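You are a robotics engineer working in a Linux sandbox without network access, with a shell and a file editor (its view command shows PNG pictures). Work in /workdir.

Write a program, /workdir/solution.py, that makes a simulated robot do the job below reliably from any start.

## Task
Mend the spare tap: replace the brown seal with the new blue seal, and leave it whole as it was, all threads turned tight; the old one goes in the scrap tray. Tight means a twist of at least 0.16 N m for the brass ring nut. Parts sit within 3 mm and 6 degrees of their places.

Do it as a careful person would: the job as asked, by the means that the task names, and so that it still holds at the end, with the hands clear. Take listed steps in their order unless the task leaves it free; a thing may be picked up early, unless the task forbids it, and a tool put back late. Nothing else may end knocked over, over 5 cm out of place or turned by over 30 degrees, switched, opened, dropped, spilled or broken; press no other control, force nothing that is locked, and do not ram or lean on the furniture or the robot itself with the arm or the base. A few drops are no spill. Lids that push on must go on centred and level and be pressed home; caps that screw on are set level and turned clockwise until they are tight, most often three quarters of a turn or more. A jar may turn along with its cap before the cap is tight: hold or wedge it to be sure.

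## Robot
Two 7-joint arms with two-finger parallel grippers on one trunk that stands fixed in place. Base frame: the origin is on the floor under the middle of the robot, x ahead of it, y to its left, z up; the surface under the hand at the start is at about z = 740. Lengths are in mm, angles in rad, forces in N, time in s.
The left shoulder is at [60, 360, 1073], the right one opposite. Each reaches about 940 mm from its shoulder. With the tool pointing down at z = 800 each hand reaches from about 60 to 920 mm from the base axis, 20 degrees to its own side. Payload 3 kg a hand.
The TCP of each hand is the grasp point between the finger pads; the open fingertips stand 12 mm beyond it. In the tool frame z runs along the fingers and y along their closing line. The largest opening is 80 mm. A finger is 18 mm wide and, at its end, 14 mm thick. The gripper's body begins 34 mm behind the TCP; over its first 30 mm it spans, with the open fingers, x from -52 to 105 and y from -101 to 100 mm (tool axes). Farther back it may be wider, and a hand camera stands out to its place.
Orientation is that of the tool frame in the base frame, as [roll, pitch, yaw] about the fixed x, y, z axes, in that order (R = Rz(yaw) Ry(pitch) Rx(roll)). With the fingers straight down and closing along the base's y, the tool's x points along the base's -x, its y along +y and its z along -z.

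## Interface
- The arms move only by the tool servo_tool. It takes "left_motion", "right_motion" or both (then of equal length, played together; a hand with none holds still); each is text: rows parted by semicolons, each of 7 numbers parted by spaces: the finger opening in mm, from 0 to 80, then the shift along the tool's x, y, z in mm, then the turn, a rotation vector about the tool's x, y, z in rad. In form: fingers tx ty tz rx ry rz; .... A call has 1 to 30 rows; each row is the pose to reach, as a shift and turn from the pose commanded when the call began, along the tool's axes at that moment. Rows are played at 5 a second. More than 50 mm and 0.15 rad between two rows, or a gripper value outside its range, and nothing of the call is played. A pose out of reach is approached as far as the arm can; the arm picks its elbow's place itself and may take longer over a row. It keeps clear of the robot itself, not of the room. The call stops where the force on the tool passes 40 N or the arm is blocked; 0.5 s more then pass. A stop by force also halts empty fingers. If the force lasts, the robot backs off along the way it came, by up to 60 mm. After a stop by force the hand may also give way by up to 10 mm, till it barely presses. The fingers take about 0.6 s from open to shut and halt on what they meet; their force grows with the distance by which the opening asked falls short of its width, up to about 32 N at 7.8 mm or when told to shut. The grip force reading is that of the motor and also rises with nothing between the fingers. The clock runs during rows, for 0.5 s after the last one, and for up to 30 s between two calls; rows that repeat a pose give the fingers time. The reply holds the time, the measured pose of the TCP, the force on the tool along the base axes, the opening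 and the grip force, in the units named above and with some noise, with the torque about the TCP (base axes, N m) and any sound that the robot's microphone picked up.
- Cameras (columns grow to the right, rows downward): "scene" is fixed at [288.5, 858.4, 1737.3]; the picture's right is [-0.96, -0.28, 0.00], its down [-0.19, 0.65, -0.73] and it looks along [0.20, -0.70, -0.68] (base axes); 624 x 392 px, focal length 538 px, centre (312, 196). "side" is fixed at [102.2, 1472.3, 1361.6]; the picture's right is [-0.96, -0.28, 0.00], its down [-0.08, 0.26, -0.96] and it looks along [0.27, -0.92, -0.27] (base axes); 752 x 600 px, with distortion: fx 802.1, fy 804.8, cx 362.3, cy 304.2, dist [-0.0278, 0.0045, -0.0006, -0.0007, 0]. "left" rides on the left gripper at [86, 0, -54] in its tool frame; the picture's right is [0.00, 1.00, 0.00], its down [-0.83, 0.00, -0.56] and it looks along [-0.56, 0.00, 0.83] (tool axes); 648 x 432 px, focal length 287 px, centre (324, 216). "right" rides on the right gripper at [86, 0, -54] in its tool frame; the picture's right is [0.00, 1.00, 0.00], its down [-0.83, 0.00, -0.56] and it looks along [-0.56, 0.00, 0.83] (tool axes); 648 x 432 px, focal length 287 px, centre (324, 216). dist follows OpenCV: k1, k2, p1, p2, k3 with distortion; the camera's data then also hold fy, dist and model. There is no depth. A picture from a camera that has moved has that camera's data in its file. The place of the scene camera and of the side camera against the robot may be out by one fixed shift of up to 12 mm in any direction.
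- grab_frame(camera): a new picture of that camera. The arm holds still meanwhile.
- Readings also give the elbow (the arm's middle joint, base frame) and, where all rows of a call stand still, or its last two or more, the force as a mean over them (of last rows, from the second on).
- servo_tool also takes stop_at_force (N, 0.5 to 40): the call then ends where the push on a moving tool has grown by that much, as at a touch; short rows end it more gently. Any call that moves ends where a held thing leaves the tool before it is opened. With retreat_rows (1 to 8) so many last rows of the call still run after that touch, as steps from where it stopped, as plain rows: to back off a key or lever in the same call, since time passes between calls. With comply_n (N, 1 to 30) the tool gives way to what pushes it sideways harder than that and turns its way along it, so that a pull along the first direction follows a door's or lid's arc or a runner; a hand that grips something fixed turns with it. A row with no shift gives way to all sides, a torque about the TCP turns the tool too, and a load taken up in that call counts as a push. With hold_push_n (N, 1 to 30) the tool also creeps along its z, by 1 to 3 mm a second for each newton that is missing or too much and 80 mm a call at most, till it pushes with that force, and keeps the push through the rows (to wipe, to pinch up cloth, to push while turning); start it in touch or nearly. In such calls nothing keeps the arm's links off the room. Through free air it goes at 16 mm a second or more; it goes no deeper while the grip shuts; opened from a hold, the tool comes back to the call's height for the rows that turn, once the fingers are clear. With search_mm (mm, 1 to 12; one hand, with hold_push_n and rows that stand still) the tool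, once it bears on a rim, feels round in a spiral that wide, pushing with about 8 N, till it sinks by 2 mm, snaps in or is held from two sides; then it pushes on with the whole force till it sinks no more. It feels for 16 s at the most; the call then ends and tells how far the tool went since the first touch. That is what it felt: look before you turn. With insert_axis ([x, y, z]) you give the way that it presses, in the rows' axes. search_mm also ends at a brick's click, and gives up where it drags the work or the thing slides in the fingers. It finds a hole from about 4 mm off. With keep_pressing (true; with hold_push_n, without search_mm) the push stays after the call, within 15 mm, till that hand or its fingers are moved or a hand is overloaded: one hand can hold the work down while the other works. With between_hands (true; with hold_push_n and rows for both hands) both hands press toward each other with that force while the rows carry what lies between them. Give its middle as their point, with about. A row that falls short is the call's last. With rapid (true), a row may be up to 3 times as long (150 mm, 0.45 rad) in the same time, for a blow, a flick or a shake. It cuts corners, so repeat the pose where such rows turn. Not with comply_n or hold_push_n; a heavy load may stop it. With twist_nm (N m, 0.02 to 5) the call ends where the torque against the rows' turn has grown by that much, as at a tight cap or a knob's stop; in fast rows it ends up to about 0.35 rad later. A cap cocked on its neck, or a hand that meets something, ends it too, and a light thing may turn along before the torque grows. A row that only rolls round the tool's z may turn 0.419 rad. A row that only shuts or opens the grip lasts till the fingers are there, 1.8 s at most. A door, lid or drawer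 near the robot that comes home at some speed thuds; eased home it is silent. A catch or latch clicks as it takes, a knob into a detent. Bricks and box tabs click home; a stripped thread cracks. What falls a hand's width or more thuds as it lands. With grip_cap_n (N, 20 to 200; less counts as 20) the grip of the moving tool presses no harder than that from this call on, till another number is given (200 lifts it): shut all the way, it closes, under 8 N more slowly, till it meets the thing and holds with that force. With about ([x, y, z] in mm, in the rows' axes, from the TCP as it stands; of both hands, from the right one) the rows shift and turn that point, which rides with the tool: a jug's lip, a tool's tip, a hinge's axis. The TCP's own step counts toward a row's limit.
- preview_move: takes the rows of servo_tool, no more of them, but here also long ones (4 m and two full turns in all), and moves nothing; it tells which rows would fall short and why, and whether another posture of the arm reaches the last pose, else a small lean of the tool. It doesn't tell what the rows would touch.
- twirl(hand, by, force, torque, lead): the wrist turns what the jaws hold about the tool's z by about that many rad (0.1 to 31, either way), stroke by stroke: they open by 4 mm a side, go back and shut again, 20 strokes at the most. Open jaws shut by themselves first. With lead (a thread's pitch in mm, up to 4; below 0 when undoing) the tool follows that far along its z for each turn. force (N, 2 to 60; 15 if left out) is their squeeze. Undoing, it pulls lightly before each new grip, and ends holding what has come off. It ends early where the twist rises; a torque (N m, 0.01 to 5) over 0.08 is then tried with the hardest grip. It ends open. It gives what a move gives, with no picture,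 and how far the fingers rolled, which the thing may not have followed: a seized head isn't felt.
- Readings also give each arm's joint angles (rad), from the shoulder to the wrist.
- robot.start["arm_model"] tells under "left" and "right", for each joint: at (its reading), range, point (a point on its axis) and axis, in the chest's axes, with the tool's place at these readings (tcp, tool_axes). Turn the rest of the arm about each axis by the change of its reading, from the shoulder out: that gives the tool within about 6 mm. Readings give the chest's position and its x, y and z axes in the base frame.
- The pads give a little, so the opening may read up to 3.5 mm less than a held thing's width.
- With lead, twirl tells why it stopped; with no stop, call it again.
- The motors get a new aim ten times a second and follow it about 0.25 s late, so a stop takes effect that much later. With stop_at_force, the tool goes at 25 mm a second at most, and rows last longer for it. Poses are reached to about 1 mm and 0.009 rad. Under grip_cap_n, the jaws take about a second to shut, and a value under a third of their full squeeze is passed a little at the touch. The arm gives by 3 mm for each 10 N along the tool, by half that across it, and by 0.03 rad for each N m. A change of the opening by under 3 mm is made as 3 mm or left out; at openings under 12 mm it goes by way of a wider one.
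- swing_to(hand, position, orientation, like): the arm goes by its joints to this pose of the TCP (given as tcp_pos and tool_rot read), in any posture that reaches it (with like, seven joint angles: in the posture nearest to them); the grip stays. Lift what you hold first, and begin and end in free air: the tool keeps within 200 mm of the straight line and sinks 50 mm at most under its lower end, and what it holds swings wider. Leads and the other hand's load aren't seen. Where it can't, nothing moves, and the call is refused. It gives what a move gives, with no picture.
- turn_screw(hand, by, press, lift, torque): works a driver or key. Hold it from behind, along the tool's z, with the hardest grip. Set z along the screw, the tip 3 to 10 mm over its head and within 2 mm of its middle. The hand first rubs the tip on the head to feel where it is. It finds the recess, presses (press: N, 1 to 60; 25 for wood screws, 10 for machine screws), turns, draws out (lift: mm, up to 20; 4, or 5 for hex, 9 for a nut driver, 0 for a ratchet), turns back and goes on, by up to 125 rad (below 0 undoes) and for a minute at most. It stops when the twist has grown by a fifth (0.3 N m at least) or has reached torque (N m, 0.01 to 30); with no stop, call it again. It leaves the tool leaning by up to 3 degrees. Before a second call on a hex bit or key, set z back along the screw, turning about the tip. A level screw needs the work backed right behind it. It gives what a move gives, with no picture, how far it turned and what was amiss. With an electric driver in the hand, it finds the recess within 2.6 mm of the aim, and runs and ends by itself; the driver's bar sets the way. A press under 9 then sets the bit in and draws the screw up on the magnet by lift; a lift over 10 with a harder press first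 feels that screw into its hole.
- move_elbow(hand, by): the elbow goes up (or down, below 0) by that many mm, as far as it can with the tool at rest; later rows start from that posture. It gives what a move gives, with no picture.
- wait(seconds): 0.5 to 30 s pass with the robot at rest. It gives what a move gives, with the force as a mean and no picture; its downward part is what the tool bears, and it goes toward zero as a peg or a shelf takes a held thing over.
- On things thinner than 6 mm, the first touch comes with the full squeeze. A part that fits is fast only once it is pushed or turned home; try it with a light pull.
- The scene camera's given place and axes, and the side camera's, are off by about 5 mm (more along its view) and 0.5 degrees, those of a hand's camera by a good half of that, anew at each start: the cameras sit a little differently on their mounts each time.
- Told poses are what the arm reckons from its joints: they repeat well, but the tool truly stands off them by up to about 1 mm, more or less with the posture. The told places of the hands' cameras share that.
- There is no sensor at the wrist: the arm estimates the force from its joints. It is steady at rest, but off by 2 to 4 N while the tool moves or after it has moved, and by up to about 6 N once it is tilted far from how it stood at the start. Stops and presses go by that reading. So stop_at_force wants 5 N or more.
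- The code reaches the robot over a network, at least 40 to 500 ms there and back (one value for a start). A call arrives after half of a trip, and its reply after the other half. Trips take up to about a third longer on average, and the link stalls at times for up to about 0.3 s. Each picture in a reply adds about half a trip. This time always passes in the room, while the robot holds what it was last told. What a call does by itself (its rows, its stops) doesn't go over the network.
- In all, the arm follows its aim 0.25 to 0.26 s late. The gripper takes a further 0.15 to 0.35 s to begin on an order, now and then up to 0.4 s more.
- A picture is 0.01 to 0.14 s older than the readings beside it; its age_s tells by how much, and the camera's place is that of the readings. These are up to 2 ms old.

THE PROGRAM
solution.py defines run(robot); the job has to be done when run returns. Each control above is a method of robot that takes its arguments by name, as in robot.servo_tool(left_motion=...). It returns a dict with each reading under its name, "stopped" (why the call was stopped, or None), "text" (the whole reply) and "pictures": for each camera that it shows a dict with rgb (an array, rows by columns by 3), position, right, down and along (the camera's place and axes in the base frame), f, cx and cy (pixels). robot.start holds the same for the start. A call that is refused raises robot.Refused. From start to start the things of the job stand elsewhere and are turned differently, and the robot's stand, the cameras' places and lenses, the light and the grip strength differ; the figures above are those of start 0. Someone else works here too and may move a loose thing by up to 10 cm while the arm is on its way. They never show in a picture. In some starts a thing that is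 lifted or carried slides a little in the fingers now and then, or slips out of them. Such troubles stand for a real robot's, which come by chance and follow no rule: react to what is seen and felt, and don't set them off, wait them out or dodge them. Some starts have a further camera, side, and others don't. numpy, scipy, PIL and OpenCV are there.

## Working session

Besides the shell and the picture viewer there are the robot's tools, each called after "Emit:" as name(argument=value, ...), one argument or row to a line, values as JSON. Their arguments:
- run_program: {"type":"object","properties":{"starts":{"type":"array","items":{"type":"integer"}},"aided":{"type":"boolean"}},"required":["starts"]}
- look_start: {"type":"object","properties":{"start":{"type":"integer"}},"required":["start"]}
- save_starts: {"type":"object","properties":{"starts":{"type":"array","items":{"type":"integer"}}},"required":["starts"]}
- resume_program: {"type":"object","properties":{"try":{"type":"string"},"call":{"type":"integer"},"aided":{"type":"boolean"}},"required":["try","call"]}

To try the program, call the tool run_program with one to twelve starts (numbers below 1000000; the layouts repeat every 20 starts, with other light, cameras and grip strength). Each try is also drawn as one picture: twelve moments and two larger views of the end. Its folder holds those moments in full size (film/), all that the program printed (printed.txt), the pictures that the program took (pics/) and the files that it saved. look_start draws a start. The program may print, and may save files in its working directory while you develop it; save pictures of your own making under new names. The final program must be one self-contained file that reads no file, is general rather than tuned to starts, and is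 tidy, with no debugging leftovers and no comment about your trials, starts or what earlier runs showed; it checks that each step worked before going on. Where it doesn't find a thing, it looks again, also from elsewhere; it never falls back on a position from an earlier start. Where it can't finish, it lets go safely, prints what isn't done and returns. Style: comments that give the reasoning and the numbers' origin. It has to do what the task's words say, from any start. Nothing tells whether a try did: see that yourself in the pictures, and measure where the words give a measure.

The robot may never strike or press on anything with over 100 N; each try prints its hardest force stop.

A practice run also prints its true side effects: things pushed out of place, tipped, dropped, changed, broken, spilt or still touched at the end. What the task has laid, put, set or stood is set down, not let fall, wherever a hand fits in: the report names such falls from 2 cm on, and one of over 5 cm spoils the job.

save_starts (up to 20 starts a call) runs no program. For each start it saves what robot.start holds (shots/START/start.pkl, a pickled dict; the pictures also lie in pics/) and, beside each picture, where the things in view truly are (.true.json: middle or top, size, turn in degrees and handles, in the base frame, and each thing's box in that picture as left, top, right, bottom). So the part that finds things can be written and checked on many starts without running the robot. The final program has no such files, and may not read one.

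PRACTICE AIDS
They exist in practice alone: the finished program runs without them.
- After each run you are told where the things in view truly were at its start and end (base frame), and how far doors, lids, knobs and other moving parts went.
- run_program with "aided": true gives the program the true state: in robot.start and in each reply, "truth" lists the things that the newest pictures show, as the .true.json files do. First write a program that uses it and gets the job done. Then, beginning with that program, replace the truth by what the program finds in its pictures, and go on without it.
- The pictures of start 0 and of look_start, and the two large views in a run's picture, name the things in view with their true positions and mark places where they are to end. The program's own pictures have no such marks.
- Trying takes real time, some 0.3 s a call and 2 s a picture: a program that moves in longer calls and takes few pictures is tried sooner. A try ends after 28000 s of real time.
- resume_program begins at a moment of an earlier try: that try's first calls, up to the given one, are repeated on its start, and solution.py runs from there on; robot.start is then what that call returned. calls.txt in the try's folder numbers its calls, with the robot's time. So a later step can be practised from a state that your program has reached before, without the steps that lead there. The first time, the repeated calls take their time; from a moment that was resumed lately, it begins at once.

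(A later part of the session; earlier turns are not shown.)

```bash
cd /workdir && cut -c1-210 runs/042_start4/trace.txt | awk 'NR<=32 || (NR>=70 && NR<=100) || (NR>=125 && NR<=195)'
```

```text
## 0 find the tap
1 survey/travel l t2 [ 479.7  380.1 1080. ] [-0.3 -0.2 19.7] F [-0.4  0.4  0.5] Tz -0.1 gap 79.9   
2 survey/travel r t4 [ 619.6 -130.1 1099.6] [-0.   0.  20.1] F [ 1.4 -0.3 -0.8] Tz -0.13 gap 69.8   
3 survey/view PIC right
4 survey/look_at/travel r t6 [ 659.6  -98.2 1009.2] [-0.1  0.  -0. ] F [-0.8 -0.9  0.2] Tz -0.06 gap 69.8   
5 survey/look_at/view PIC right
6 survey/look_at/travel r t7 [688.  -97.9 967.2] [-0.1  0.  -0.1] F [-1.1 -0.6  0.1] Tz -0.02 gap 69.8   
7 survey/look_at/view PIC right
8 survey/look_at/travel r t12 [685.  -97.1 967.2] [132.1   0.1   0. ] F [ 1.1  1.9 -0.5] Tz -0.06 gap 69.8   
9 survey/look_at/travel r t15 [684.1 -97.6 966.7] [-179.8    0.2   -0.1] F [2.8 0.3 0.2] Tz -0.04 gap 69.8   
10 survey/look_at/view PIC right
11 survey/travel r t18 [  0.1  -0.5 967.3] [89.7  0.1 -0.2] F [-0.4  1.  -0.5] Tz -0.06 gap 69.8   
12 survey/view PIC right
13 survey/travel r t20 [ -0.3   0.4 904.6] [90.  -0.  -0.2] F [ 0.8  0.1 -1. ] Tz -0.01 gap 69.8   
14 survey/view PIC right
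15 survey/look_down/rise r t21 [ -0.2   0.3 945.1] [89.9 -0.  -0.2] F [ 0.7  1.9 -1. ] Tz -0.02 gap 69.8   
16 survey/look_down/travel r t25 [-194.7 -207.4  989.6] [-0.1  0.1 21.8] F [ 2.3  1.1 -0.1] Tz 0.1 gap 69.8   
17 survey/look_down/view PIC right
18 survey/find_peg/look_at/travel r t29 [  60.1 -178.8  884.9] [ 0.2 -0.1  0.3] F [-1.   1.1  1.3] Tz 0.05 gap 78.1   
19 survey/find_peg/look_at/view PIC right
20 survey/find_peg/look_at/travel r t32 [  80.5 -200.1  884.8] [90.2  0.1  0. ] F [1.1 0.1 0.2] Tz 0.08 gap 78.1   
21 survey/find_peg/look_at/view PIC right
22 survey/find_peg/look_at/travel r t36 [ 100.6 -178.8  884.8] [180.    0.2   0.1] F [0.2 0.3 1.9] Tz 0.0 gap 78.1   
23 survey/find_peg/look_at/view PIC right
## 23 take off the handle
24 take_off/fetch/draw_off/rise r t38 [ 100.7 -179.2  944.9] [179.8   0.1   0.2] F [-0.1  0.9  0. ] Tz -0.11 gap 58.0   
25 take_off/fetch/draw_off/travel r t41 [  0.3  -0.2 944.5] [90.2  0.   0.2] F [0.7 0.1 0.1] Tz 0.12 gap 58.0   
26 take_off/fetch/draw_off/travel r t42 [ -0.1   0.4 907.5] [90.4  0.   0.2] F [1.6 0.2 1.7] Tz 0.16 gap 58.0   
27 take_off/fetch/draw_off/grasp/feel r t44 [ -0.8  -0.1 887.3] [90.5  0.   0.2] F [0.3 0.2 1. ] Tz 0.0 gap 58.0 {'stop_at_force': 8}  
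28 take_off/fetch/draw_off/grasp/fingers r t46 [ -0.7  -0.2 887.5] [90.5  0.   0.2] F [0.3 0.4 1.2] Tz -0.01 gap 37.8   
29 take_off/fetch/draw_off r t47 [  0.6  -0.5 906. ] [90.5  0.   0.2] F [ 0.8 -1.  -2.1] Tz -0.07 gap 37.8   ['heard: pop']
30 take_off/fetch/draw_off/rise r t48 [  0.4   0.1 944.2] [90.5  0.   0.2] F [ 1.2 -0.1 -0.2] Tz 0.0 gap 37.8   
64 take_off/fetch/draw_off/unscrew r t120 [  1.3   0.1 861.9] [-139.5   -0.     0.3] F [ 6.3  1.4 -0.1] Tz -0.05 gap 49.3   
65 take_off/fetch/draw_off/unscrew/fingers r t121 [  1.3   0.1 862. ] [-139.3   -0.     0.3] F [0.9 0.5 1. ] Tz -0.08 gap 69.1   
66 take_off/fetch/draw_off/unscrew/travel r t127 [ -0.4   0.3 861.6] [57.9  0.2  0.1] F [ 0.7  1.4 -0.3] Tz 0.04 gap 69.1   
67 take_off/fetch/draw_off/unscrew/travel r t130 [ -0.2  -0.1 861.9] [-60.7  -0.1   0. ] F [-0.1  0.8 -0.4] Tz -0.04 gap 69.1   
68 take_off/fetch/draw_off/unscrew/grasp/feel r t131 [ -0.4   0.1 861.8] [-60.5  -0.1   0. ] F [ 0.   1.4 -1.2] Tz -0.06 gap 69.1 {'stop_at_force': 8}  
69 take_off/fetch/draw_off/unscrew/grasp/fingers r t134 [ -0.    0.3 862. ] [-60.4   0.    0. ] F [6.  2.2 0.6] Tz -0.03 gap 49.0   
70 take_off/fetch/draw_off/unscrew r t139 [  0.7  -1.2 862.6] [102.2  -0.    0.1] F [ 4.6 -0.9  1.2] Tz -0.02 gap 49.0   
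71 take_off/fetch/draw_off/unscrew r t142 [  1.2   0.2 863.3] [-139.9    0.1    0.1] F [ 9.4  2.5 -2.6] Tz -0.1 gap 49.0   
72 take_off/fetch/draw_off/unscrew/feel r t144 [  1.2   0.2 863.3] [-139.8    0.     0.3] F [ 5.6  2.6 -1. ] Tz -0.07 gap 49.0 {'stop_at_force': 8} r3 the force on the tool changed by as much as was asked; the 
73 take_off/fetch/draw_off/unscrew r t144 [  1.2   0.2 863.3] [-139.8   -0.     0.4] F [ 8.3  2.7 -1.6] Tz -0.06 gap 49.0   
74 take_off/fetch/draw_off/unscrew/fingers r t146 [  1.2   0.3 863.3] [-139.7    0.     0.3] F [-1.7 -0.4  0.3] Tz -0.04 gap 69.1   
75 take_off/fetch/draw_off/unscrew/travel r t152 [ -1.   -0.1 863. ] [57.5  0.2  0.2] F [-0.5  1.   0. ] Tz 0.01 gap 69.1   
76 take_off/fetch/draw_off/unscrew/travel r t155 [ -1.4   0.  862.7] [-60.4   0.1   0.1] F [ 0.1 -0.5 -1.2] Tz -0.02 gap 69.1   
77 take_off/fetch/draw_off/unscrew/grasp/feel r t156 [ -1.3   0.  862.7] [-60.2  -0.    0.1] F [ 0.1 -0.7 -1.3] Tz -0.03 gap 69.1 {'stop_at_force': 8}  
78 take_off/fetch/draw_off/unscrew/grasp/fingers r t158 [ -0.1   0.7 863. ] [-60.2   0.2  -0.1] F [ 4.3  1.2 -0.9] Tz -0.07 gap 49.3   
79 take_off/fetch/draw_off/unscrew r t163 [  0.8  -1.6 863.6] [101.7   0.1   0.1] F [ 6.9 -1.6 -0.8] Tz 0.06 gap 49.3   
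80 take_off/fetch/draw_off/unscrew r t167 [  1.4   0.4 864.3] [-140.5    0.1    0.3] F [12.9  3.3  0.2] Tz -0.11 gap 49.3   
81 take_off/fetch/draw_off/unscrew/feel r t168 [  1.3   0.4 864.4] [-140.4   -0.1    0.4] F [ 7.1  1.3 -0.2] Tz -0.11 gap 49.3 {'stop_at_force': 8} r3 the force on the tool changed by as much as was asked; the 
82 take_off/fetch/draw_off/unscrew r t169 [  1.3   0.4 864.4] [-140.3   -0.1    0.3] F [11.2  3.3 -1.5] Tz -0.13 gap 49.3   
83 take_off/fetch/draw_off/unscrew/fingers r t171 [  1.3   0.4 864.4] [-140.3   -0.1    0.3] F [ 1.3 -0.3  0.2] Tz -0.1 gap 68.4   
84 take_off/fetch/draw_off/unscrew/travel r t176 [ -2.4  -0.1 864. ] [57.4  0.2  0.2] F [ 1.6 -0.6 -0.5] Tz -0.03 gap 68.4   
85 take_off/fetch/draw_off/unscrew/travel r t180 [ -1.4  -0.4 864. ] [-60.3  -0.1   0.3] F [ 1.2 -1.4  1.7] Tz 0.12 gap 68.4   
86 take_off/fetch/draw_off/unscrew/grasp/feel r t181 [ -2.5  -0.2 864. ] [-60.1  -0.1   0.3] F [ 2.3 -0.8  2.5] Tz 0.13 gap 68.4 {'stop_at_force': 8}  
87 take_off/fetch/draw_off/unscrew/grasp/fingers r t182 [ -0.4   1.4 864.7] [-60.3   0.3   0. ] F [5.2 2.3 2.2] Tz 0.06 gap 48.6   
88 take_off/fetch/draw_off/unscrew r t188 [  0.9  -2.4 865.4] [101.6   0.2   0. ] F [ 9.6 -0.9 -0.2] Tz 0.05 gap 48.6   
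89 take_off/fetch/draw_off/unscrew r t191 [  1.5   0.7 865.8] [-140.3    0.1    0.6] F [10.3  3.   1.2] Tz -0.05 gap 48.6   
90 take_off/fetch/draw_off/unscrew/feel r t192 [  1.1   0.7 867.7] [-140.     0.1    0.3] F [ 2.8 -0.2 -0.3] Tz -0.07 gap 48.6 {'stop_at_force': 8} r3 the force on the tool changed by as much as was asked; the 
91 take_off/fetch/draw_off/unscrew/feel r t194 [  1.    1.1 874.6] [-140.1    0.1    0.3] F [-0.8  1.1 -1.6] Tz -0.07 gap 48.6 {'stop_at_force': 8}  
92 take_off/fetch/draw_off r t196 [  0.6   0.  903.7] [-140.1    0.1    0.3] F [ 2.7 -0.4 -1.3] Tz -0.02 gap 48.6   
93 take_off/fetch/draw_off/rise r t197 [  0.1   0.5 945.3] [-140.1    0.1    0.3] F [ 0.6  0.5 -1.2] Tz -0.04 gap 48.6   
94 take_off/set_down/travel r t201 [-149.5 -169.6  944.5] [90.1 -0.2  0.2] F [ 2.5  1.8 -0.2] Tz -0.07 gap 48.6   
115 take_off_spout/fetch/lift_spout/travel r t237 [-51.6  35.1 864.4] [146.   -0.    0.1] F [0.5 1.2 1.1] Tz -0.04 gap 44.6   
116 take_off_spout/fetch/lift_spout/grasp/feel r t239 [-51.1  34.3 839.8] [145.9  -0.    0.1] F [0.8 0.5 0.1] Tz 0.03 gap 44.6 {'stop_at_force': 8}  
117 take_off_spout/fetch/lift_spout/grasp/fingers r t241 [-51.1  34.2 838.8] [145.9   0.1   0.1] F [1.1 0.8 0.4] Tz -0.02 gap 18.7   
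118 take_off_spout/fetch/lift_spout/_cl/check_load/view PIC right
     load spout moved [0. 0. 0.] axis [0.  0.3] head 146.1 score 0.20 base z 799.2 ERR [-0.  -0.9  2.2] true tilt 2 yaw 146.0
119 take_off_spout/fetch/lift_spout r t244 [-51.3  34.1 841.4] [145.9  -0.    0.1] F [ 0.9  1.6 -3. ] Tz -0.08 gap 18.7   
120 take_off_spout/fetch/lift_spout r t247 [-51.2  33.8 900.5] [145.9  -0.    0.1] F [ 0.5 -2.4 -2.7] Tz -0.04 gap 18.7   
121 take_off_spout/fetch/lift_spout/rise r t248 [-51.2  33.6 944.6] [145.9  -0.1   0.1] F [ 0.7  0.  -3.4] Tz 0.01 gap 18.7   
122 take_off_spout/park_spout/hang_spout/carry/travel r t250 [  24.6 -200.7  944.5] [-160.5    0.3    0.2] F [-0.2  1.1 -1.6] Tz -0.11 gap 18.7   
123 take_off_spout/park_spout/hang_spout/thread_on/_cl/check_load/view PIC right
     load spout moved [-0.7  0.5 -0.1] axis [ 1.2 -0.1] head -160.2 score 0.74 base z 904.9 ERR [-1.2  0.4  1.9] true tilt 3 yaw -160.0
124 take_off_spout/park_spout/hang_spout/thread_on/carry/travel r t253 [  25.4 -199.3  828.7] [-160.3    0.3   -0.8] F [ 1.   1.6 -3.6] Tz -0.05 gap 18.7   
125 take_off_spout/park_spout/hang_spout/thread_on/carry/travel r t254 [  24.9 -201.1  828.8] [-160.3    0.2   -0.9] F [ 0.2  0.7 -2.7] Tz -0.07 gap 18.7   
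126 take_off_spout/park_spout/hang_spout/thread_on/lower/feel r t255 [  24.7 -201.1  824.5] [-160.3    0.2   -0.9] F [-0.5  1.2 -0.4] Tz -0.02 gap 18.7 {'stop_at_force': 6} r3 the force on the tool changed by a
127 take_off_spout/park_spout/hang_spout/thread_on/lower/feel r t256 [  24.6 -201.1  824.2] [-160.3    0.2   -0.9] F [-0.8  1.5 -1.9] Tz 0.0 gap 18.7 {'stop_at_force': 6} r3 the force on the tool changed by as 
128 take_off_spout/park_spout/hang_spout/thread_on/_cl/check_load/view PIC right
     load spout moved [-1.  -0.5  1. ] axis [0.9 0. ] head -159.8 score 0.71 base z 784.4 ERR [-1.2 -0.1  1.4] true tilt 2 yaw -160.0
129 take_off_spout/park_spout/hang_spout/thread_on/search r t263 [  17.6 -202.6  803.4] [-160.     0.5    1.5] F [ 2.8  0.4 -0.7] Tz -0.01 gap 18.7 {'hold_push_n': 8, 'search_mm': 4} r5 it sank and bears again,
130 take_off_spout/park_spout/hang_spout/_cl/check_load/view PIC right
     load spout moved [-3.7  0.5  7.2] axis [10.2 -0.7] head -160.4 score 0.63 base z 773.4 ERR [-6.7 -0.1 14.4] true tilt 11 yaw -160.0
131 take_off_spout/park_spout/hang_spout r t266 [  22.  -201.3  816.6] [-159.9    0.5  -10.1] F [ 6.   0.2 -3.3] Tz -0.12 gap 18.7   
132 take_off_spout/park_spout/hang_spout/lower/feel r t268 [  21.9 -201.6  795.9] [-159.9    0.5  -10.2] F [ 1.9 -0.2 -2. ] Tz -0.19 gap 18.7 {'stop_at_force': 6} r10 the force on the tool changed by as much as
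133 take_off_spout/park_spout/hang_spout/_cl/check_load/view PIC right
     load spout moved [-3.3 -0.5  4.9] axis [ 3.8 -0.3] head -159.8 score 0.54 base z 757.8 ERR [-2.8 -0.5  3.8] true tilt 3 yaw -160.0
134 take_off_spout/park_spout/hang_spout r t270 [  23.6 -200.6  801.6] [-159.8    0.6  -15.3] F [ 1.4 -2.3 -4.6] Tz -0.21 gap 18.7   
135 take_off_spout/park_spout/hang_spout/lower/feel r t272 [  23.3 -200.4  794.6] [-159.8    0.6  -15.4] F [ 1.4 -0.5 -3. ] Tz -0.12 gap 18.7 {'stop_at_force': 6} r4 the force on the tool changed by as much as 
136 take_off_spout/park_spout/hang_spout/_cl/check_load/view PIC right
     load spout moved [-1.   0.4  1.7] axis [-0.9 -0.5] head -159.7 score 0.61 base z 752.5 ERR [ 0.4 -0.4 -1.5] true tilt 1 yaw -160.0
137 take_off_spout/park_spout/hang_spout/release/fingers r t275 [  23.4 -200.4  794.7] [-159.8    0.6  -15.4] F [0.1 0.6 0.5] Tz -0.12 gap 44.6   
138 take_off_spout/park_spout/hang_spout/release/rise r t277 [  23.1 -201.4  945.9] [-159.8    0.6  -15.3] F [-0.9  1.5 -0.5] Tz 0.06 gap 44.6   
## 138 put the brown seal in the scrap tray
139 scrap_old_seal/take_off_old_seal/clear_away/travel r t282 [-123.9 -276.9  978.4] [37.3 -0.2 -0.6] F [ 0.6  0.8 -0.5] Tz 0.07 gap 44.6   
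140 scrap_old_seal/take_off_old_seal/clear_away/travel r t283 [-129.7 -280.1  980. ] [30.  -0.2 -0.1] F [-0.5  0.6 -0.9] Tz -0.08 gap 44.6   
141 scrap_old_seal/take_off_old_seal/travel l t287 [ -32.5  114.6 1001.1] [104.7   0.1  45. ] F [ 0.6 -0.3 -1.2] Tz -0.11 gap 61.9   
142 scrap_old_seal/take_off_old_seal/travel l t288 [ -1.2   5.4 930.3] [104.6  -0.2  59.8] F [ 2.7  1.1 -1.5] Tz -0.32 gap 61.9   
143 scrap_old_seal/take_off_old_seal/travel l t290 [ -1.4   4.5 831.8] [104.7   0.   60.3] F [ 1.8  1.3 -0.9] Tz -0.15 gap 61.9   
144 scrap_old_seal/take_off_old_seal/grasp/feel l t292 [ -1.1   4.4 806.5] [104.7   0.   60.3] F [ 2.7  1.  -3. ] Tz -0.4 gap 61.9 {'stop_at_force': 8}  
145 scrap_old_seal/take_off_old_seal/grasp/fingers l t294 [ -0.8   4.3 806.6] [104.7  -0.   60.3] F [ 4.6 -1.8 -1.8] Tz -0.22 gap 49.7   
146 scrap_old_seal/take_off_old_seal l t297 [ -1.5   4.6 877.7] [104.7  -0.   60.3] F [ 2.7  0.4 -4.4] Tz -0.43 gap 49.3   
147 scrap_old_seal/take_off_old_seal/travel l t299 [ -2.6  12.5 876.7] [104.6   0.   60.3] F [ 2.2 -0.8 -1.8] Tz -0.26 gap 49.3   
148 scrap_old_seal/take_off_old_seal/feel l t300 [ -2.7  13.  874.9] [104.7  -0.   60.3] F [ 0.8  0.4 -1.1] Tz -0.18 gap 49.3 {'stop_at_force': 5} r3 the force on the tool changed by as much as was asked; the c
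149 scrap_old_seal/take_off_old_seal/fingers l t301 [ -2.8  13.  874.9] [104.7  -0.   60.3] F [ 0.7  0.2 -1.6] Tz -0.18 gap 60.5   
150 scrap_old_seal/take_off_old_seal/travel l t302 [ -2.2   8.8 864.1] [104.7  -0.   60.3] F [ 1.6 -0.1 -1.3] Tz -0.11 gap 60.5   
151 scrap_old_seal/take_off_old_seal/grasp/feel l t304 [ -2.4   8.6 849.3] [104.7  -0.   60.3] F [ 2.   0.1 -2.2] Tz -0.16 gap 60.5 {'stop_at_force': 8}  
152 scrap_old_seal/take_off_old_seal/grasp/fingers l t306 [ -2.2   8.8 849.1] [104.7  -0.   60.3] F [ 1.4  1.2 -2.2] Tz -0.1 gap 49.7   
153 scrap_old_seal/take_off_old_seal l t308 [ -1.9   8.7 861.5] [104.9   0.   60.1] F [-0.7  5.5 -7.1] Tz -0.2 gap 49.7   
154 scrap_old_seal/take_off_old_seal l t311 [ -1.    5.5 904.4] [104.9  -0.   60.3] F [ 1.6  0.1 -3.3] Tz -0.21 gap 23.0   
155 scrap_old_seal/take_off_old_seal/rise l t312 [ -1.5   5.4 945.2] [104.9  -0.   60.3] F [ 1.2  0.5 -1.4] Tz -0.19 gap 22.7   
156 scrap_old_seal/look_for_tray/look_down/travel l t314 [  8.9 199.4 990.6] [105.2  -0.1  21.7] F [ 2.7  0.  -0.9] Tz -0.09 gap 22.7   
Trying to put the brown seal in the scrap tray: the left hand cannot reach its goal.
157 let_go/set_down/travel l t316 [-14.5 171.1 986. ] [137.9   0.   21.9] F [ 0.9 -1.  -2.2] Tz -0.01 gap 22.7   
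158 let_go/set_down/travel l t316 [-14.3 171.7 986.4] [138.4  -0.   21.9] F [1.4 1.  1. ] Tz -0.02 gap 22.7   
159 let_go/set_down/travel l t317 [-14.3 171.8 986.3] [138.4  -0.   21.9] F [1.5 1.4 1.2] Tz -0.08 gap 22.7   
Letting go: the left hand cannot reach its goal.
160 scrap_old_seal/take_off_old_seal/clear_away/travel r t318 [-129.9 -279.9  979.9] [30.2 -0.2  0. ] F [2.2 0.3 0.2] Tz -0.01 gap 44.6   
161 scrap_old_seal/take_off_old_seal/travel l t319 [-14.4 172.  986.5] [138.4  -0.   21.9] F [ 0.5  0.7 -0.9] Tz 0.05 gap 61.9   ['heard: thud']
162 scrap_old_seal/take_off_old_seal/travel l t320 [-14.4 172.  986.5] [138.4  -0.   21.9] F [ 0.5  0.6 -0.8] Tz 0.05 gap 61.9   
Trying to put the brown seal in the scrap tray: the left hand cannot reach its goal.
163 let_go/set_down/travel l t321 [-14.4 172.  986.5] [138.4  -0.   21.9] F [ 0.5  0.6 -0.8] Tz 0.04 gap 61.9   
164 let_go/set_down/travel l t322 [-14.4 172.  986.5] [138.4  -0.   21.9] F [ 0.5  0.6 -0.8] Tz 0.04 gap 61.9   
Letting go: the left hand cannot reach its goal.
165 scrap_old_seal/take_off_old_seal/clear_away/travel r t323 [-130.  -280.   979.9] [30.2 -0.2  0. ] F [2.9 0.1 0.6] Tz -0.05 gap 44.6   
166 scrap_old_seal/take_off_old_seal/travel l t324 [-14.4 172.  986.5] [138.4  -0.   21.9] F [ 0.5  0.6 -0.9] Tz 0.04 gap 61.9   
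167 scrap_old_seal/take_off_old_seal/travel l t324 [-14.4 172.  986.5] [138.4  -0.   21.9] F [ 0.4  0.6 -0.8] Tz 0.05 gap 61.9   
Trying to put the brown seal in the scrap tray: the left hand cannot reach its goal.
168 let_go/set_down/travel l t325 [-14.4 172.  986.5] [138.4  -0.   21.9] F [ 0.5  0.5 -0.8] Tz 0.04 gap 61.9   
169 let_go/set_down/travel l t326 [-14.4 172.  986.5] [138.4  -0.   21.9] F [ 0.5  0.6 -0.8] Tz 0.05 gap 61.9   
Letting go: the left hand cannot reach its goal.
170 scrap_old_seal/take_off_old_seal/clear_away/travel r t327 [-130.  -280.   979.9] [30.2 -0.2  0. ] F [2.9 0.1 0.7] Tz -0.06 gap 44.6   
171 scrap_old_seal/take_off_old_seal/travel l t328 [-14.4 172.  986.5] [138.4  -0.   21.9] F [ 0.5  0.6 -0.8] Tz 0.04 gap 61.9   
172 scrap_old_seal/take_off_old_seal/travel l t328 [-14.4 172.  986.5] [138.4  -0.   21.9] F [ 0.5  0.6 -0.8] Tz 0.05 gap 61.9   
```

```bash
cd /workdir && wc -l src/*.py dev/*.py && cat src/a_head.py
```

```text
   121 src/a_head.py
   196 src/b_vision.py
   149 src/c_find.py
   217 src/d_hand.py
   530 src/e_job.py
    18 dev/an.py
   170 dev/b_vision_old.py
    70 dev/base.py
    34 dev/cam.py
    30 dev/data.py
    11 dev/e1.py
    12 dev/e10.py
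     8 dev/e11.py
    12 dev/e12.py
    22 dev/e13.py
    12 dev/e14.py
    11 dev/e15.py
    11 dev/e16.py
    12 dev/e2.py
     8 dev/e20.py
    13 dev/e21.py
    19 dev/e22.py
    17 dev/e23.py
    24 dev/e24.py
    16 dev/e25.py
    16 dev/e26.py
    15 dev/e27.py
    28 dev/e28.py
    28 dev/e29.py
    13 dev/e3.py
    11 dev/e4.py
     7 dev/e5.py
    17 dev/e6.py
    13 dev/e7.py
    16 dev/e8.py
    13 dev/e9.py
    35 dev/ev.py
    27 dev/kin.py
    94 dev/lib.py
     6 dev/ls.py
    13 dev/mk.py
    16 dev/mont.py
   135 dev/p1.py
    14 dev/shapes.py
    85 dev/spy.py
    87 dev/v0.py
  2432 total
"""Mend the spare tap: strip it down, swap the brown seal for the blue one, and rebuild it.

From the bottom up the tap is: flange, seal, spout sleeve, slip ring, ring nut, dome and handle.
All of them are threaded on a brass post, which ends in a thin stem. The right hand does the work;
the left one takes the old seal to the tray, which lies on its side. Things are found with the
hand cameras, and each step is checked by sight, touch, grip width or sound before the next.

Lengths are in mm, forces in N and angles in degrees, unless a name says otherwise.
"""
from collections import namedtuple
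from functools import partial

import cv2
import numpy as np
from scipy import ndimage
from scipy.optimize import least_squares
from scipy.spatial.transform import Rotation

UP = np.array([0.0, 0.0, 1.0])
FLAT = np.array([1.0, 1.0, 0.0])


def unit(vector):
    return vector / np.linalg.norm(vector)


def level(heading):
    """A level frame whose x points along a heading."""
    return Rotation.from_euler('z', heading, degrees=True).as_matrix()


def toward(heading):
    return level(heading)[:, 0]


def heading_of(vector):
    return np.degrees(np.arctan2(vector[1], vector[0]))


def nearest_turn(angle, near, period=360):
    """The angle, give or take whole periods, that lies nearest to another."""
    return near + (angle - near + period / 2) % period - period / 2


def apart(one, other):
    """Distance as seen from above."""
    return np.linalg.norm((one - other) * FLAT, axis=-1)


def at_height(point, z):
    return point * FLAT + z * UP


class Pose(namedtuple('Pose', 'base frame score', defaults=(np.eye(3), 0.0))):
    """The middle of a part's underside, its frame (x along its lever or tube, z along its
    axis), and how well a picture bore that out."""

    @property
    def axis(self):
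        return self.frame[:, 2]

    @property
    def heading(self):
        return heading_of(self.frame[:, 0])

    @property
    def lean(self):
        return np.degrees(np.arccos(np.clip(self.axis[2], -1, 1)))


class Trouble(Exception):
    """A step did not work; it may be tried again."""


# --------------------------------------------------------------------------
# The tap and its bench. These are the parts' own sizes, not their places.
# --------------------------------------------------------------------------

TABLE = 740.0               # given by the task
BLOCK_TOP = TABLE + 35      # the tap's wooden block, 145 along the lever and 100 across
POST_TOP = TABLE + 114      # the post is 40 thick
STEM_TOP = TABLE + 143      # the stem is 8 thick
PEG_PLATE = TABLE + 12      # the spout's parking peg is as thick as the post ...
PEG_TOP = TABLE + 42        # ... and stands on a plate of 110 by 80
RAILS = TABLE + 12          # the rest that the new seal comes on
TRAY_FLOOR, TRAY_RIM, TRAY_SIZE = TABLE + 4, TABLE + 22, (100, 130)
CLEAR = TABLE + 205          # at this height of the TCP any held part passes over the stem
PITCH = 1.5                 # of the nut's thread, which is three turns long

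# circles: radius, height over the underside, and the arc that can be seen (0 faces the camera).
# rods: straight edges (radius 0) or tubes, from one point to another in the part's frame.
Shape = namedtuple('Shape', 'circles rods', defaults=((),))

# seat: height of the underside on the finished tap; slack: how far above that it may come to
# rest before it is pushed or turned home; hold: height of the TCP over the underside; width: what
# the grip reads; face: radius and height of a circle on its top that shows its colour.
Part = namedtuple('Part', 'name seat slack hold width colour face shape')

HANDLE = Part('handle', TABLE + 129, 4, 19, 37.5, 'grey', (11, 28), Shape(
    [(5.75, 28, 0, 180), (16, 28, 0, 180), (19, 24.75, 30, 180)],
    [((30, side, 24.2), (85, side, 33.6), 0) for side in (-8, 8)]))
DOME = Part('dome', TABLE + 104, 3.5, 16, 56.2, 'grey', (16, 24), Shape(
    [(26, 21.5, 0, 180), (7.5, 24.4, 0, 180), (28.5, 0, 0, 60)]))
NUT = Part('ring nut', TABLE + 104, 7.5, 16, 48.8, 'brown', (17, 17), Shape(
    [(24.5, 17.2, 0, 180), (9, 16.6, 0, 180), (24.8, 0, 0, 60)]))
SLIP_RING = Part('slip ring', TABLE + 96, 6, 14, 49.5, 'grey', (23, 8), Shape(
    [(25, 8, 0, 180), (21, 8, 0, 180), (25.5, 0.5, 0, 60), (21, 0.5, 130, 180)]))
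SPOUT = Part('spout', TABLE + 59, 2.5, 40, 18.7, 'grey', (23.5, 37), Shape(
    [(25.5, 36.5, 0, 180), (21.7, 37, 0, 180), (20.7, 36, 0, 180)],
    [((35, 0, 30.3), (140, 0, 68), 9.5)]))
OLD_SEAL = Part('brown seal', TABLE + 51, 2, 14, 49.5, 'brown', (23.3, 8), Shape(
    [(25.3, 6.5, 90, 180), (21.3, 7, 0, 90), (25.3, 1.5, 0, 90), (21.3, 1.5, 90, 180)]))
NEW_SEAL = OLD_SEAL._replace(name='blue seal', colour='blue')
SQUASHED = 22.7             # what the grip reads on a seal with nothing inside it
TUBE_GRIP = 62              # the spout is held this far out, where its tube clears the block

PLATE = [(-35, -39.5, 12), (75, -39.5, 12), (75, 39.5, 12), (-35, 39.5, 12)]
PEG = Shape([(17.7, 42, 0, 180), (20, 40, 0, 180)],
            [(PLATE[k - 1], PLATE[k], 0) for k in range(4)])
```

```bash
cd /workdir && cat src/b_vision.py src/c_find.py
```

```text
# --------------------------------------------------------------------------
# Vision: every part is round, so it is found by fitting its circular edges.
# --------------------------------------------------------------------------

FINE, COARSE = 0.8, 1.6     # blur in px for measuring an edge and for finding it
EDGE_FLOOR = 0.3            # gradients below this are wood grain or noise
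GRID_LIMIT = 30000          # poses per search, about half a second
SEEN = 0.4                  # a part in plain view scores 0.5 to 0.9, bare wood under 0.3


class View:
    """One picture of a hand camera, with the camera's corrected pose."""

    def __init__(self, picture, shift, mount):
        self.rgb = np.asarray(picture['rgb'], np.float32)
        self.focal = float(picture['f'])
        self.centre = np.array([picture['cx'], picture['cy']]) - 0.5
        self.told_eye = np.array(picture['position'], float)
        self.told_frame = np.array([picture[k] for k in ('right', 'down', 'along')], float)
        self.fields = {}
        self.place(shift, mount)

    def place(self, shift, mount):
        """shift: told camera place against the TCP readings (base axes);
        mount: how the camera sits off its mount (3 mm values, 3 rad values)."""
        self.eye = self.told_eye - shift + mount[:3] @ self.told_frame
        self.frame = Rotation.from_rotvec(mount[3:]).as_matrix().T @ self.told_frame

    def project(self, points):
        local = (np.asarray(points, float) - self.eye) @ self.frame.T
        return self.centre + self.focal * local[..., :2] / np.maximum(local[..., 2:], 1.0)

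    def on_level(self, pixels, z):
        """Where the rays of these pixels meet the height z."""
        flat = (np.asarray(pixels, float) - self.centre) / self.focal
        rays = flat @ self.frame[:2] + self.frame[2]
        return self.eye + rays * (z - self.eye[2]) / np.minimum(rays[..., 2:], -1e-3)

    def shows(self, points):
        pixels = self.project(points)
        return np.all((pixels > 1) & (pixels < np.array(self.rgb.shape[1::-1]) - 2), axis=-1)

    def edges(self, blur):
        """Colour gradient as (cos 2a, sin 2a, 1) * strength, so that its sign does not matter."""
        if blur not in self.fields:
            soft = cv2.GaussianBlur(np.sqrt(self.rgb + 8), (0, 0), blur)
            gx, gy = cv2.Sobel(soft, -1, 1, 0) / 8, cv2.Sobel(soft, -1, 0, 1) / 8
            xx, yy, xy = (gx * gx).mean(2), (gy * gy).mean(2), (gx * gy).mean(2)
            self.fields[blur] = np.dstack([xx - yy, 2 * xy, xx + yy])
        return self.fields[blur]

    def crossing(self, points, tangents):
        """Pixels of points on an edge, and the edge's normals in the picture."""
        pixels = self.project(points)
        along = self.project(points + 0.1 * tangents) - pixels
        along /= np.linalg.norm(along, axis=-1, keepdims=True) + 1e-9
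        return pixels, along[..., ::-1] * [1, -1]

    def support(self, points, tangents, blur=FINE, floor=EDGE_FLOOR):
        """Per point: 1 on a clear edge of the right direction, 0 on a blank, -1 on one across."""
        pixels, normals = self.crossing(points, tangents)
        field = sample(self.edges(blur), pixels)
        return across(field, normals) / (field[..., 2] + floor ** 2)

    def nearest_edge(self, pixels, normals, reach):
        """Per point: the distance in pixels to the best edge along its normal, and its merit."""
        steps = np.arange(-reach - 0.5, reach + 0.6, 0.5)
        field = sample(self.edges(FINE), pixels[:, None] + steps[:, None] * normals[:, None])
        power = np.sqrt(np.maximum(across(field, normals[:, None]), 0))
        before, here, after = power[:, :-2], power[:, 1:-1], power[:, 2:]
        merit = ((here >= before) & (here > after)) * here / (here + EDGE_FLOOR)
        merit /= 1 + (steps[1:-1] / reach) ** 2
        vertex = 0.25 * (before - after) / np.minimum(before - 2 * here + after, -1e-6)
        best = np.arange(len(merit)), merit.argmax(1)
        return np.c_[steps[1:-1][best[1]] + np.clip(vertex[best], -0.25, 0.25), merit[best]]

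    def colour(self, points):
        return np.median(sample(self.rgb, self.project(points[self.shows(points)])), axis=0)


def sample(image, pixels):
    """Bilinear look-up for any array of pixels (remap wants them as a small 2-D grid)."""
    flat = pixels.reshape(-1, 2).astype(np.float32)
    grid = np.vstack([flat, np.zeros((1024 - len(flat) % 1024, 2), np.float32)])
    values = cv2.remap(image, grid.reshape(-1, 1024, 2), None, cv2.INTER_LINEAR)
    return values.reshape(-1, image.shape[2])[:len(flat)].reshape(*pixels.shape[:-1], -1)


def across(field, normals):
    nx, ny = normals[..., 0], normals[..., 1]
    return field[..., 0] * (nx * nx - ny * ny) + field[..., 1] * 2 * nx * ny


def outline(shape, pose, eye):
    """Points (from the pose's base) and tangents of the edges that an eye there sees, and
    whether each point follows a spin about the axis: circles look the same at any spin."""
    axis, eye = pose.axis, eye - pose.base
    near = unit(np.cross(axis, np.cross(eye, axis)) + 1e-6 * pose.frame[:, 0])
    side = np.cross(axis, near)
    points, tangents, spins = [], [], []
    for radius, height, first, last in shape.circles:
        count = max(3, round((last - first) / 180 * (8 + 0.8 * radius)))
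        half = np.radians(first + (last - first) * (np.arange(count) + 0.5) / count)
        angle = np.r_[half, -half][:, None]
        points.append(radius * (np.cos(angle) * near + np.sin(angle) * side) + height * axis)
        tangents.append(np.cos(angle) * side - np.sin(angle) * near)
        spins.append(np.zeros(2 * count))
    for start, end, radius in shape.rods:
        start, end = pose.frame @ start, pose.frame @ end
        flank = radius * unit(np.cross(end - start, eye - start))
        for offset in (flank, -flank) if radius else (0,):
            points.append(np.linspace(start, end, 14) + offset)
            tangents.append(np.tile(unit(end - start), (14, 1)))
            spins.append(np.ones(14))
    return np.vstack(points), np.vstack(tangents), np.concatenate(spins)


def fit(views, shape, guess, spread, along=np.eye(3), accept=None):
    """Fit a shape to one or more views; None if no pose passes accept.

    spread holds six half-ranges: shifts along the columns of `along` (mm), tilts about its
    first two columns and a spin about the shape's own axis (degrees). A grid over them finds
    the likely poses, the best few are drawn onto the edges by least squares, and the one with
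    most support is returned.
    """
    spread = np.array(spread, float)
    models = [(view, *outline(shape, guess, view.eye)) for view in views]
    pivot = guess.axis * np.mean([circle[1] for circle in shape.circles] or 0)

    def tilts(states):
        return Rotation.from_rotvec(np.radians(states[:, 3:5]) @ along[:, :2].T).as_matrix()

    def turned(states, vectors, spins):
        angle = np.radians(states[:, 5, None, None]) * spins[:, None]
        if spread[5]:
            round_axis = np.cross(guess.axis, vectors)
            vectors = (vectors + np.sin(angle) * round_axis
                       + (1 - np.cos(angle)) * np.cross(guess.axis, round_axis))
        return vectors @ tilts(states).transpose(0, 2, 1)

    def moved(states, points, spins):
        shifts = guess.base + pivot + states[:, :3] @ along.T
        return turned(states, points - pivot, spins) + shifts[:, None]

    def support(states, blur, floor, every=1):
        total = 0
        for view, *model in models:
            points, tangents, spins = (values[::every] for values in model)
            where = moved(states, points, spins)
            marks = view.support(where, turned(states, tangents, spins), blur, floor)
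            total += marks.sum(1) / np.maximum(view.shows(where).sum(1), 0.7 * len(points))
        return total / len(models)

    def slopes(view, points, tangents, spins, state):
        """Pixels and normals of the outline, and how fast it moves across with each value."""
        pixels, normals = view.crossing(moved(state[None], points, spins)[0],
                                        turned(state[None], tangents, spins)[0])
        motion = view.project(moved(state + 0.1 * np.eye(6), points, spins)) - pixels
        return pixels, normals, 10 * (motion * normals).sum(-1).T

    def refine(state):
        stiffness = np.diag(1 / np.maximum(spread, 1e-3) ** 2)
        for reach in (3, 2, 1.5, 1.5):
            rows = []
            for model in models:
                pixels, normals, slope = slopes(*model, state)
                rows.append(np.c_[slope, model[0].nearest_edge(pixels, normals, reach)])
            rows = np.vstack(rows)
            slope, miss, merit, step = rows[:, :6], rows[:, 6], rows[:, 7], np.zeros(6)
            for _ in range(4):
                weight = 0.3 * merit / (1 + ((miss - slope @ step) / 0.8) ** 2)
                step = np.linalg.solve(slope.T @ (slope * weight[:, None]) + stiffness,
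                                       slope.T @ (weight * miss) - stiffness @ state)
            state = state + step
        return state

    def pose_of(state, score):
        spin = Rotation.from_rotvec(np.radians(state[5]) * guess.axis).as_matrix()
        return Pose(moved(state[None], np.zeros((1, 3)), np.zeros(1))[0, 0],
                    tilts(state[None])[0] @ spin @ guess.frame, score)

    # Grid steps move the outline by about 2 px, the width of a blurred edge.
    speeds = [np.sqrt((slopes(*model, np.zeros(6))[2] ** 2).mean(0)) for model in models]
    steps = spread * np.max(speeds, axis=0) / 2.0
    while np.prod(2 * np.round(steps) + 1) > GRID_LIMIT:
        steps *= 0.93
    ticks = [np.linspace(-half, half, 2 * count + 1) if count else [0.0]
             for half, count in zip(spread, np.round(steps).astype(int))]
    grid = np.stack(np.meshgrid(*ticks, indexing='ij'), -1)
    states = grid.reshape(-1, 6)
    scores = np.concatenate([support(states[k:k + 4000], COARSE, EDGE_FLOOR / 2, 2)
                             for k in range(0, len(states), 4000)]).reshape(grid.shape[:-1])
    peaks = np.flatnonzero(scores == ndimage.maximum_filter(scores, 3))
    states = np.array([refine(states[k]) for k in peaks[np.argsort(-scores.flat[peaks])[:10]]])
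    poses = map(pose_of, states, support(states, FINE, EDGE_FLOOR))
    return max(filter(accept, poses), key=lambda pose: pose.score, default=None)


def confirm(view, shape, belief, spread, along=np.eye(3), trust=1.5):
    """The believed pose, unless the picture clearly speaks for another one within spread.

    Dead reckoning from the last grip is finer than a fit (about 1 mm and 2 degrees), so it is
    kept while the fit stays within trust (mm, and twice as many degrees) of it.
    """
    near = fit([view], shape, belief, np.minimum(spread, 1), along)
    wide = fit([view], shape, belief, spread, along)
    seen = wide if wide.score > near.score + 0.06 else near
    turn = np.degrees(Rotation.from_matrix(seen.frame @ belief.frame.T).magnitude())
    if seen.score < SEEN or max(np.linalg.norm(seen.base - belief.base), turn / 2) < trust:
        return belief._replace(score=seen.score)
    return seen


def best(poses):
    return max((pose for pose in poses if pose and pose.score > SEEN),
               key=lambda pose: pose.score, default=None)


def with_heading(views, part, pose, spread=180):
    """The pose, spun so that the part's lever or tube lies on the edges in the views."""
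    spun = fit(views, Shape([], part.shape.rods), pose, (0, 0, 0, 0, 0, spread))
    return pose._replace(frame=spun.frame)


def circle(radius, count=36):
    angles = np.arange(count) * 2 * np.pi / count
    return radius * np.c_[np.cos(angles), np.sin(angles), np.zeros(count)]


def has_colour(view, part, pose):
    """Blue over red is about 0.3 on brass, wood and the old seal, 0.9 on chrome and white
    plastic and over 5 on the new seal; the limits leave room for a camera's colour cast."""
    face = pose.base + (circle(part.face[0]) + part.face[1] * UP) @ pose.frame.T
    if view.shows(face).mean() < 0.6:
        return False
    red, _, blue = view.colour(face)
    low, high = {'brown': (0, 0.62), 'grey': (0.55, 1.6), 'blue': (2, np.inf)}[part.colour]
    return low <= blue / (red + 1) < high


def tints(view):
    """Masks of the red and the blue pixels; the green terms keep orange wood out of the red."""
    red, green, blue = np.moveaxis(cv2.GaussianBlur(view.rgb, (0, 0), 0.7), 2, 0)
    total = red + green + blue + 30
    return ((red - 1.5 * green - np.maximum(green - blue, 0)) / total > 0.07,
            (blue - red) / total > 0.14)


def blobs(mask, least):
    """The pixels (column, row) of each patch of a mask with at least so many."""
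    count, labels, stats, _ = cv2.connectedComponentsWithStats(mask.astype(np.uint8))
    return [np.argwhere(labels == k)[:, ::-1] for k in range(1, count) if stats[k, 4] >= least]


def find_handle(view, z):
    """The handle with its underside at height z, by the half red, half blue dot on its top."""
    top = z + HANDLE.face[1]
    reds, blues = ([(view.on_level(blob.mean(0), top), len(blob)) for blob in blobs(mask, 6)]
                   for mask in tints(view))
    # The halves' middles lie 5 apart, and the lever points square to the line between them.
    guesses = [Pose(at_height((red + blue) / 2, z), level(heading_of(red - blue) - 90))
               for red, red_area in reds for blue, blue_area in blues
               if 2.5 < apart(red, blue) < 9 and 0.25 < red_area / blue_area < 4]
    # The distance is left free while fitting, as an uncalibrated camera may be 8 off along its view.
    rays = [Rotation.align_vectors([guess.base + HANDLE.face[1] * UP - view.eye], [UP])[0]
            for guess in guesses]
    pose = best(fit([view], Shape(HANDLE.shape.circles), guess, (2, 2, 8, 0, 0, 0), ray.as_matrix())
                for guess, ray in zip(guesses, rays))
    return pose and pose._replace(
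        base=at_height(view.on_level(view.project(pose.base + HANDLE.face[1] * UP), top), z))


def find_flat(view, part, near, reach):
    """A part that lies flat on the table, the rails or the block, within reach of a point."""
    if part is HANDLE:
        poses = [find_handle(view, z) for z in (TABLE, BLOCK_TOP)]
        poses = [with_heading([view], part, pose, 25) for pose in poses if pose]
    elif part is NEW_SEAL:
        # A patch of blue says where to fit; a ring's worth of it is some hundred pixels.
        poses = [fit([view], part.shape, Pose(view.on_level(blob.mean(0), z + 4) - 4 * UP),
                     (12, 12, 0, 0, 0, 0), accept=partial(has_colour, view, part))
                 for blob in blobs(tints(view)[1], 60) for z in (TABLE, RAILS, BLOCK_TOP)]
    else:
        poses = [fit([view], Shape(part.shape.circles), Pose(at_height(near, z)),
                     (reach, reach, 0, 0, 0, 0), accept=partial(has_colour, view, part))
                 for z in (TABLE, BLOCK_TOP)]
    return best(pose for pose in poses if pose and apart(pose.base, near) < 1.5 * reach)


def find_on_post(views, part, foot, top):
    """A part on an upright post, anywhere from its foot to its top, upright or hanging askew."""
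    def accept(pose):
        return pose.base[2] > foot[2] - 3 and all(has_colour(view, part, pose) for view in views)

    shape, span = Shape(part.shape.circles), (top - foot[2]) / 2
    poses = [fit(views, shape, Pose(foot + span * UP), (1, 1, span, 4, 4, 0), accept=accept)]
    if part.face[1] == 8:
        # A thin ring that misses the post hangs from its rim, 9 off the axis and 42 degrees over.
        for heading in range(0, 360, 30):
            frame = level(heading) @ Rotation.from_euler('y', 42, degrees=True).as_matrix()
            base = at_height(foot, POST_TOP - 2) + 9 * toward(heading) - 4 * frame[:, 2]
            poses.append(fit(views, shape, Pose(base, frame), (2, 2, 2, 6, 6, 0), accept=accept))
    pose = best(poses)
    return with_heading(views, part, pose) if pose and part.shape.rods else pose


def find_tray(view):
    """The middle of the red patch that has the tray's size, or None."""
    for blob in sorted(blobs(tints(view)[0], 800), key=len, reverse=True):
        rim = view.on_level(blob, TRAY_RIM)[:, :2].astype(np.float32)
        middle, sides, _ = cv2.minAreaRect(rim)
        if np.allclose(sorted(sides), TRAY_SIZE, atol=16):
            return np.array([*middle, TRAY_FLOOR])
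    return None


def clutter(view, spot):
    """The share of the table round a spot that shows edges stronger than wood grain."""
    points = spot + np.vstack([circle(radius, 2 * radius) for radius in range(5, 56, 5)])
    strength = sample(view.edges(COARSE), view.project(points))[:, 2]
    return np.mean((strength > EDGE_FLOOR ** 2) | ~view.shows(points))


def calibrate(views, shift, guess):
    """The tap's axis and the camera's mount error, from views of the handle from several sides.

    A mount error turns with the hand and the handle does not, which tells the two apart.
    """
    dot = HANDLE.face[1] * UP
    sightings = [(view, find_handle(view, HANDLE.seat)) for view in views]
    sightings = [(view, view.project(pose.base + dot)) for view, pose in sightings
                 if pose and apart(pose.base, guess) < 25]
    if len(sightings) < len(views) - 2:
        raise Trouble('the handle cannot be made out from all sides')

    def misses(values):
        for view, _ in sightings:
            view.place(shift, values[2:])
        point = np.array([*values[:2], HANDLE.seat]) + dot
        pixels = [(view.project(point) - pixel) / 0.7 for view, pixel in sightings]
        # The task puts the mount error at about 3 mm (more along the view) and a quarter degree.
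        return np.r_[np.concatenate(pixels), values[2:] / [2.5, 2.5, 5, 0.004, 0.004, 0.004]]

    values = least_squares(misses, np.r_[guess[:2], np.zeros(6)], x_scale=[1] * 5 + [0.003] * 3).x
    return np.array([*values[:2], 0.0]), values[2:]
```

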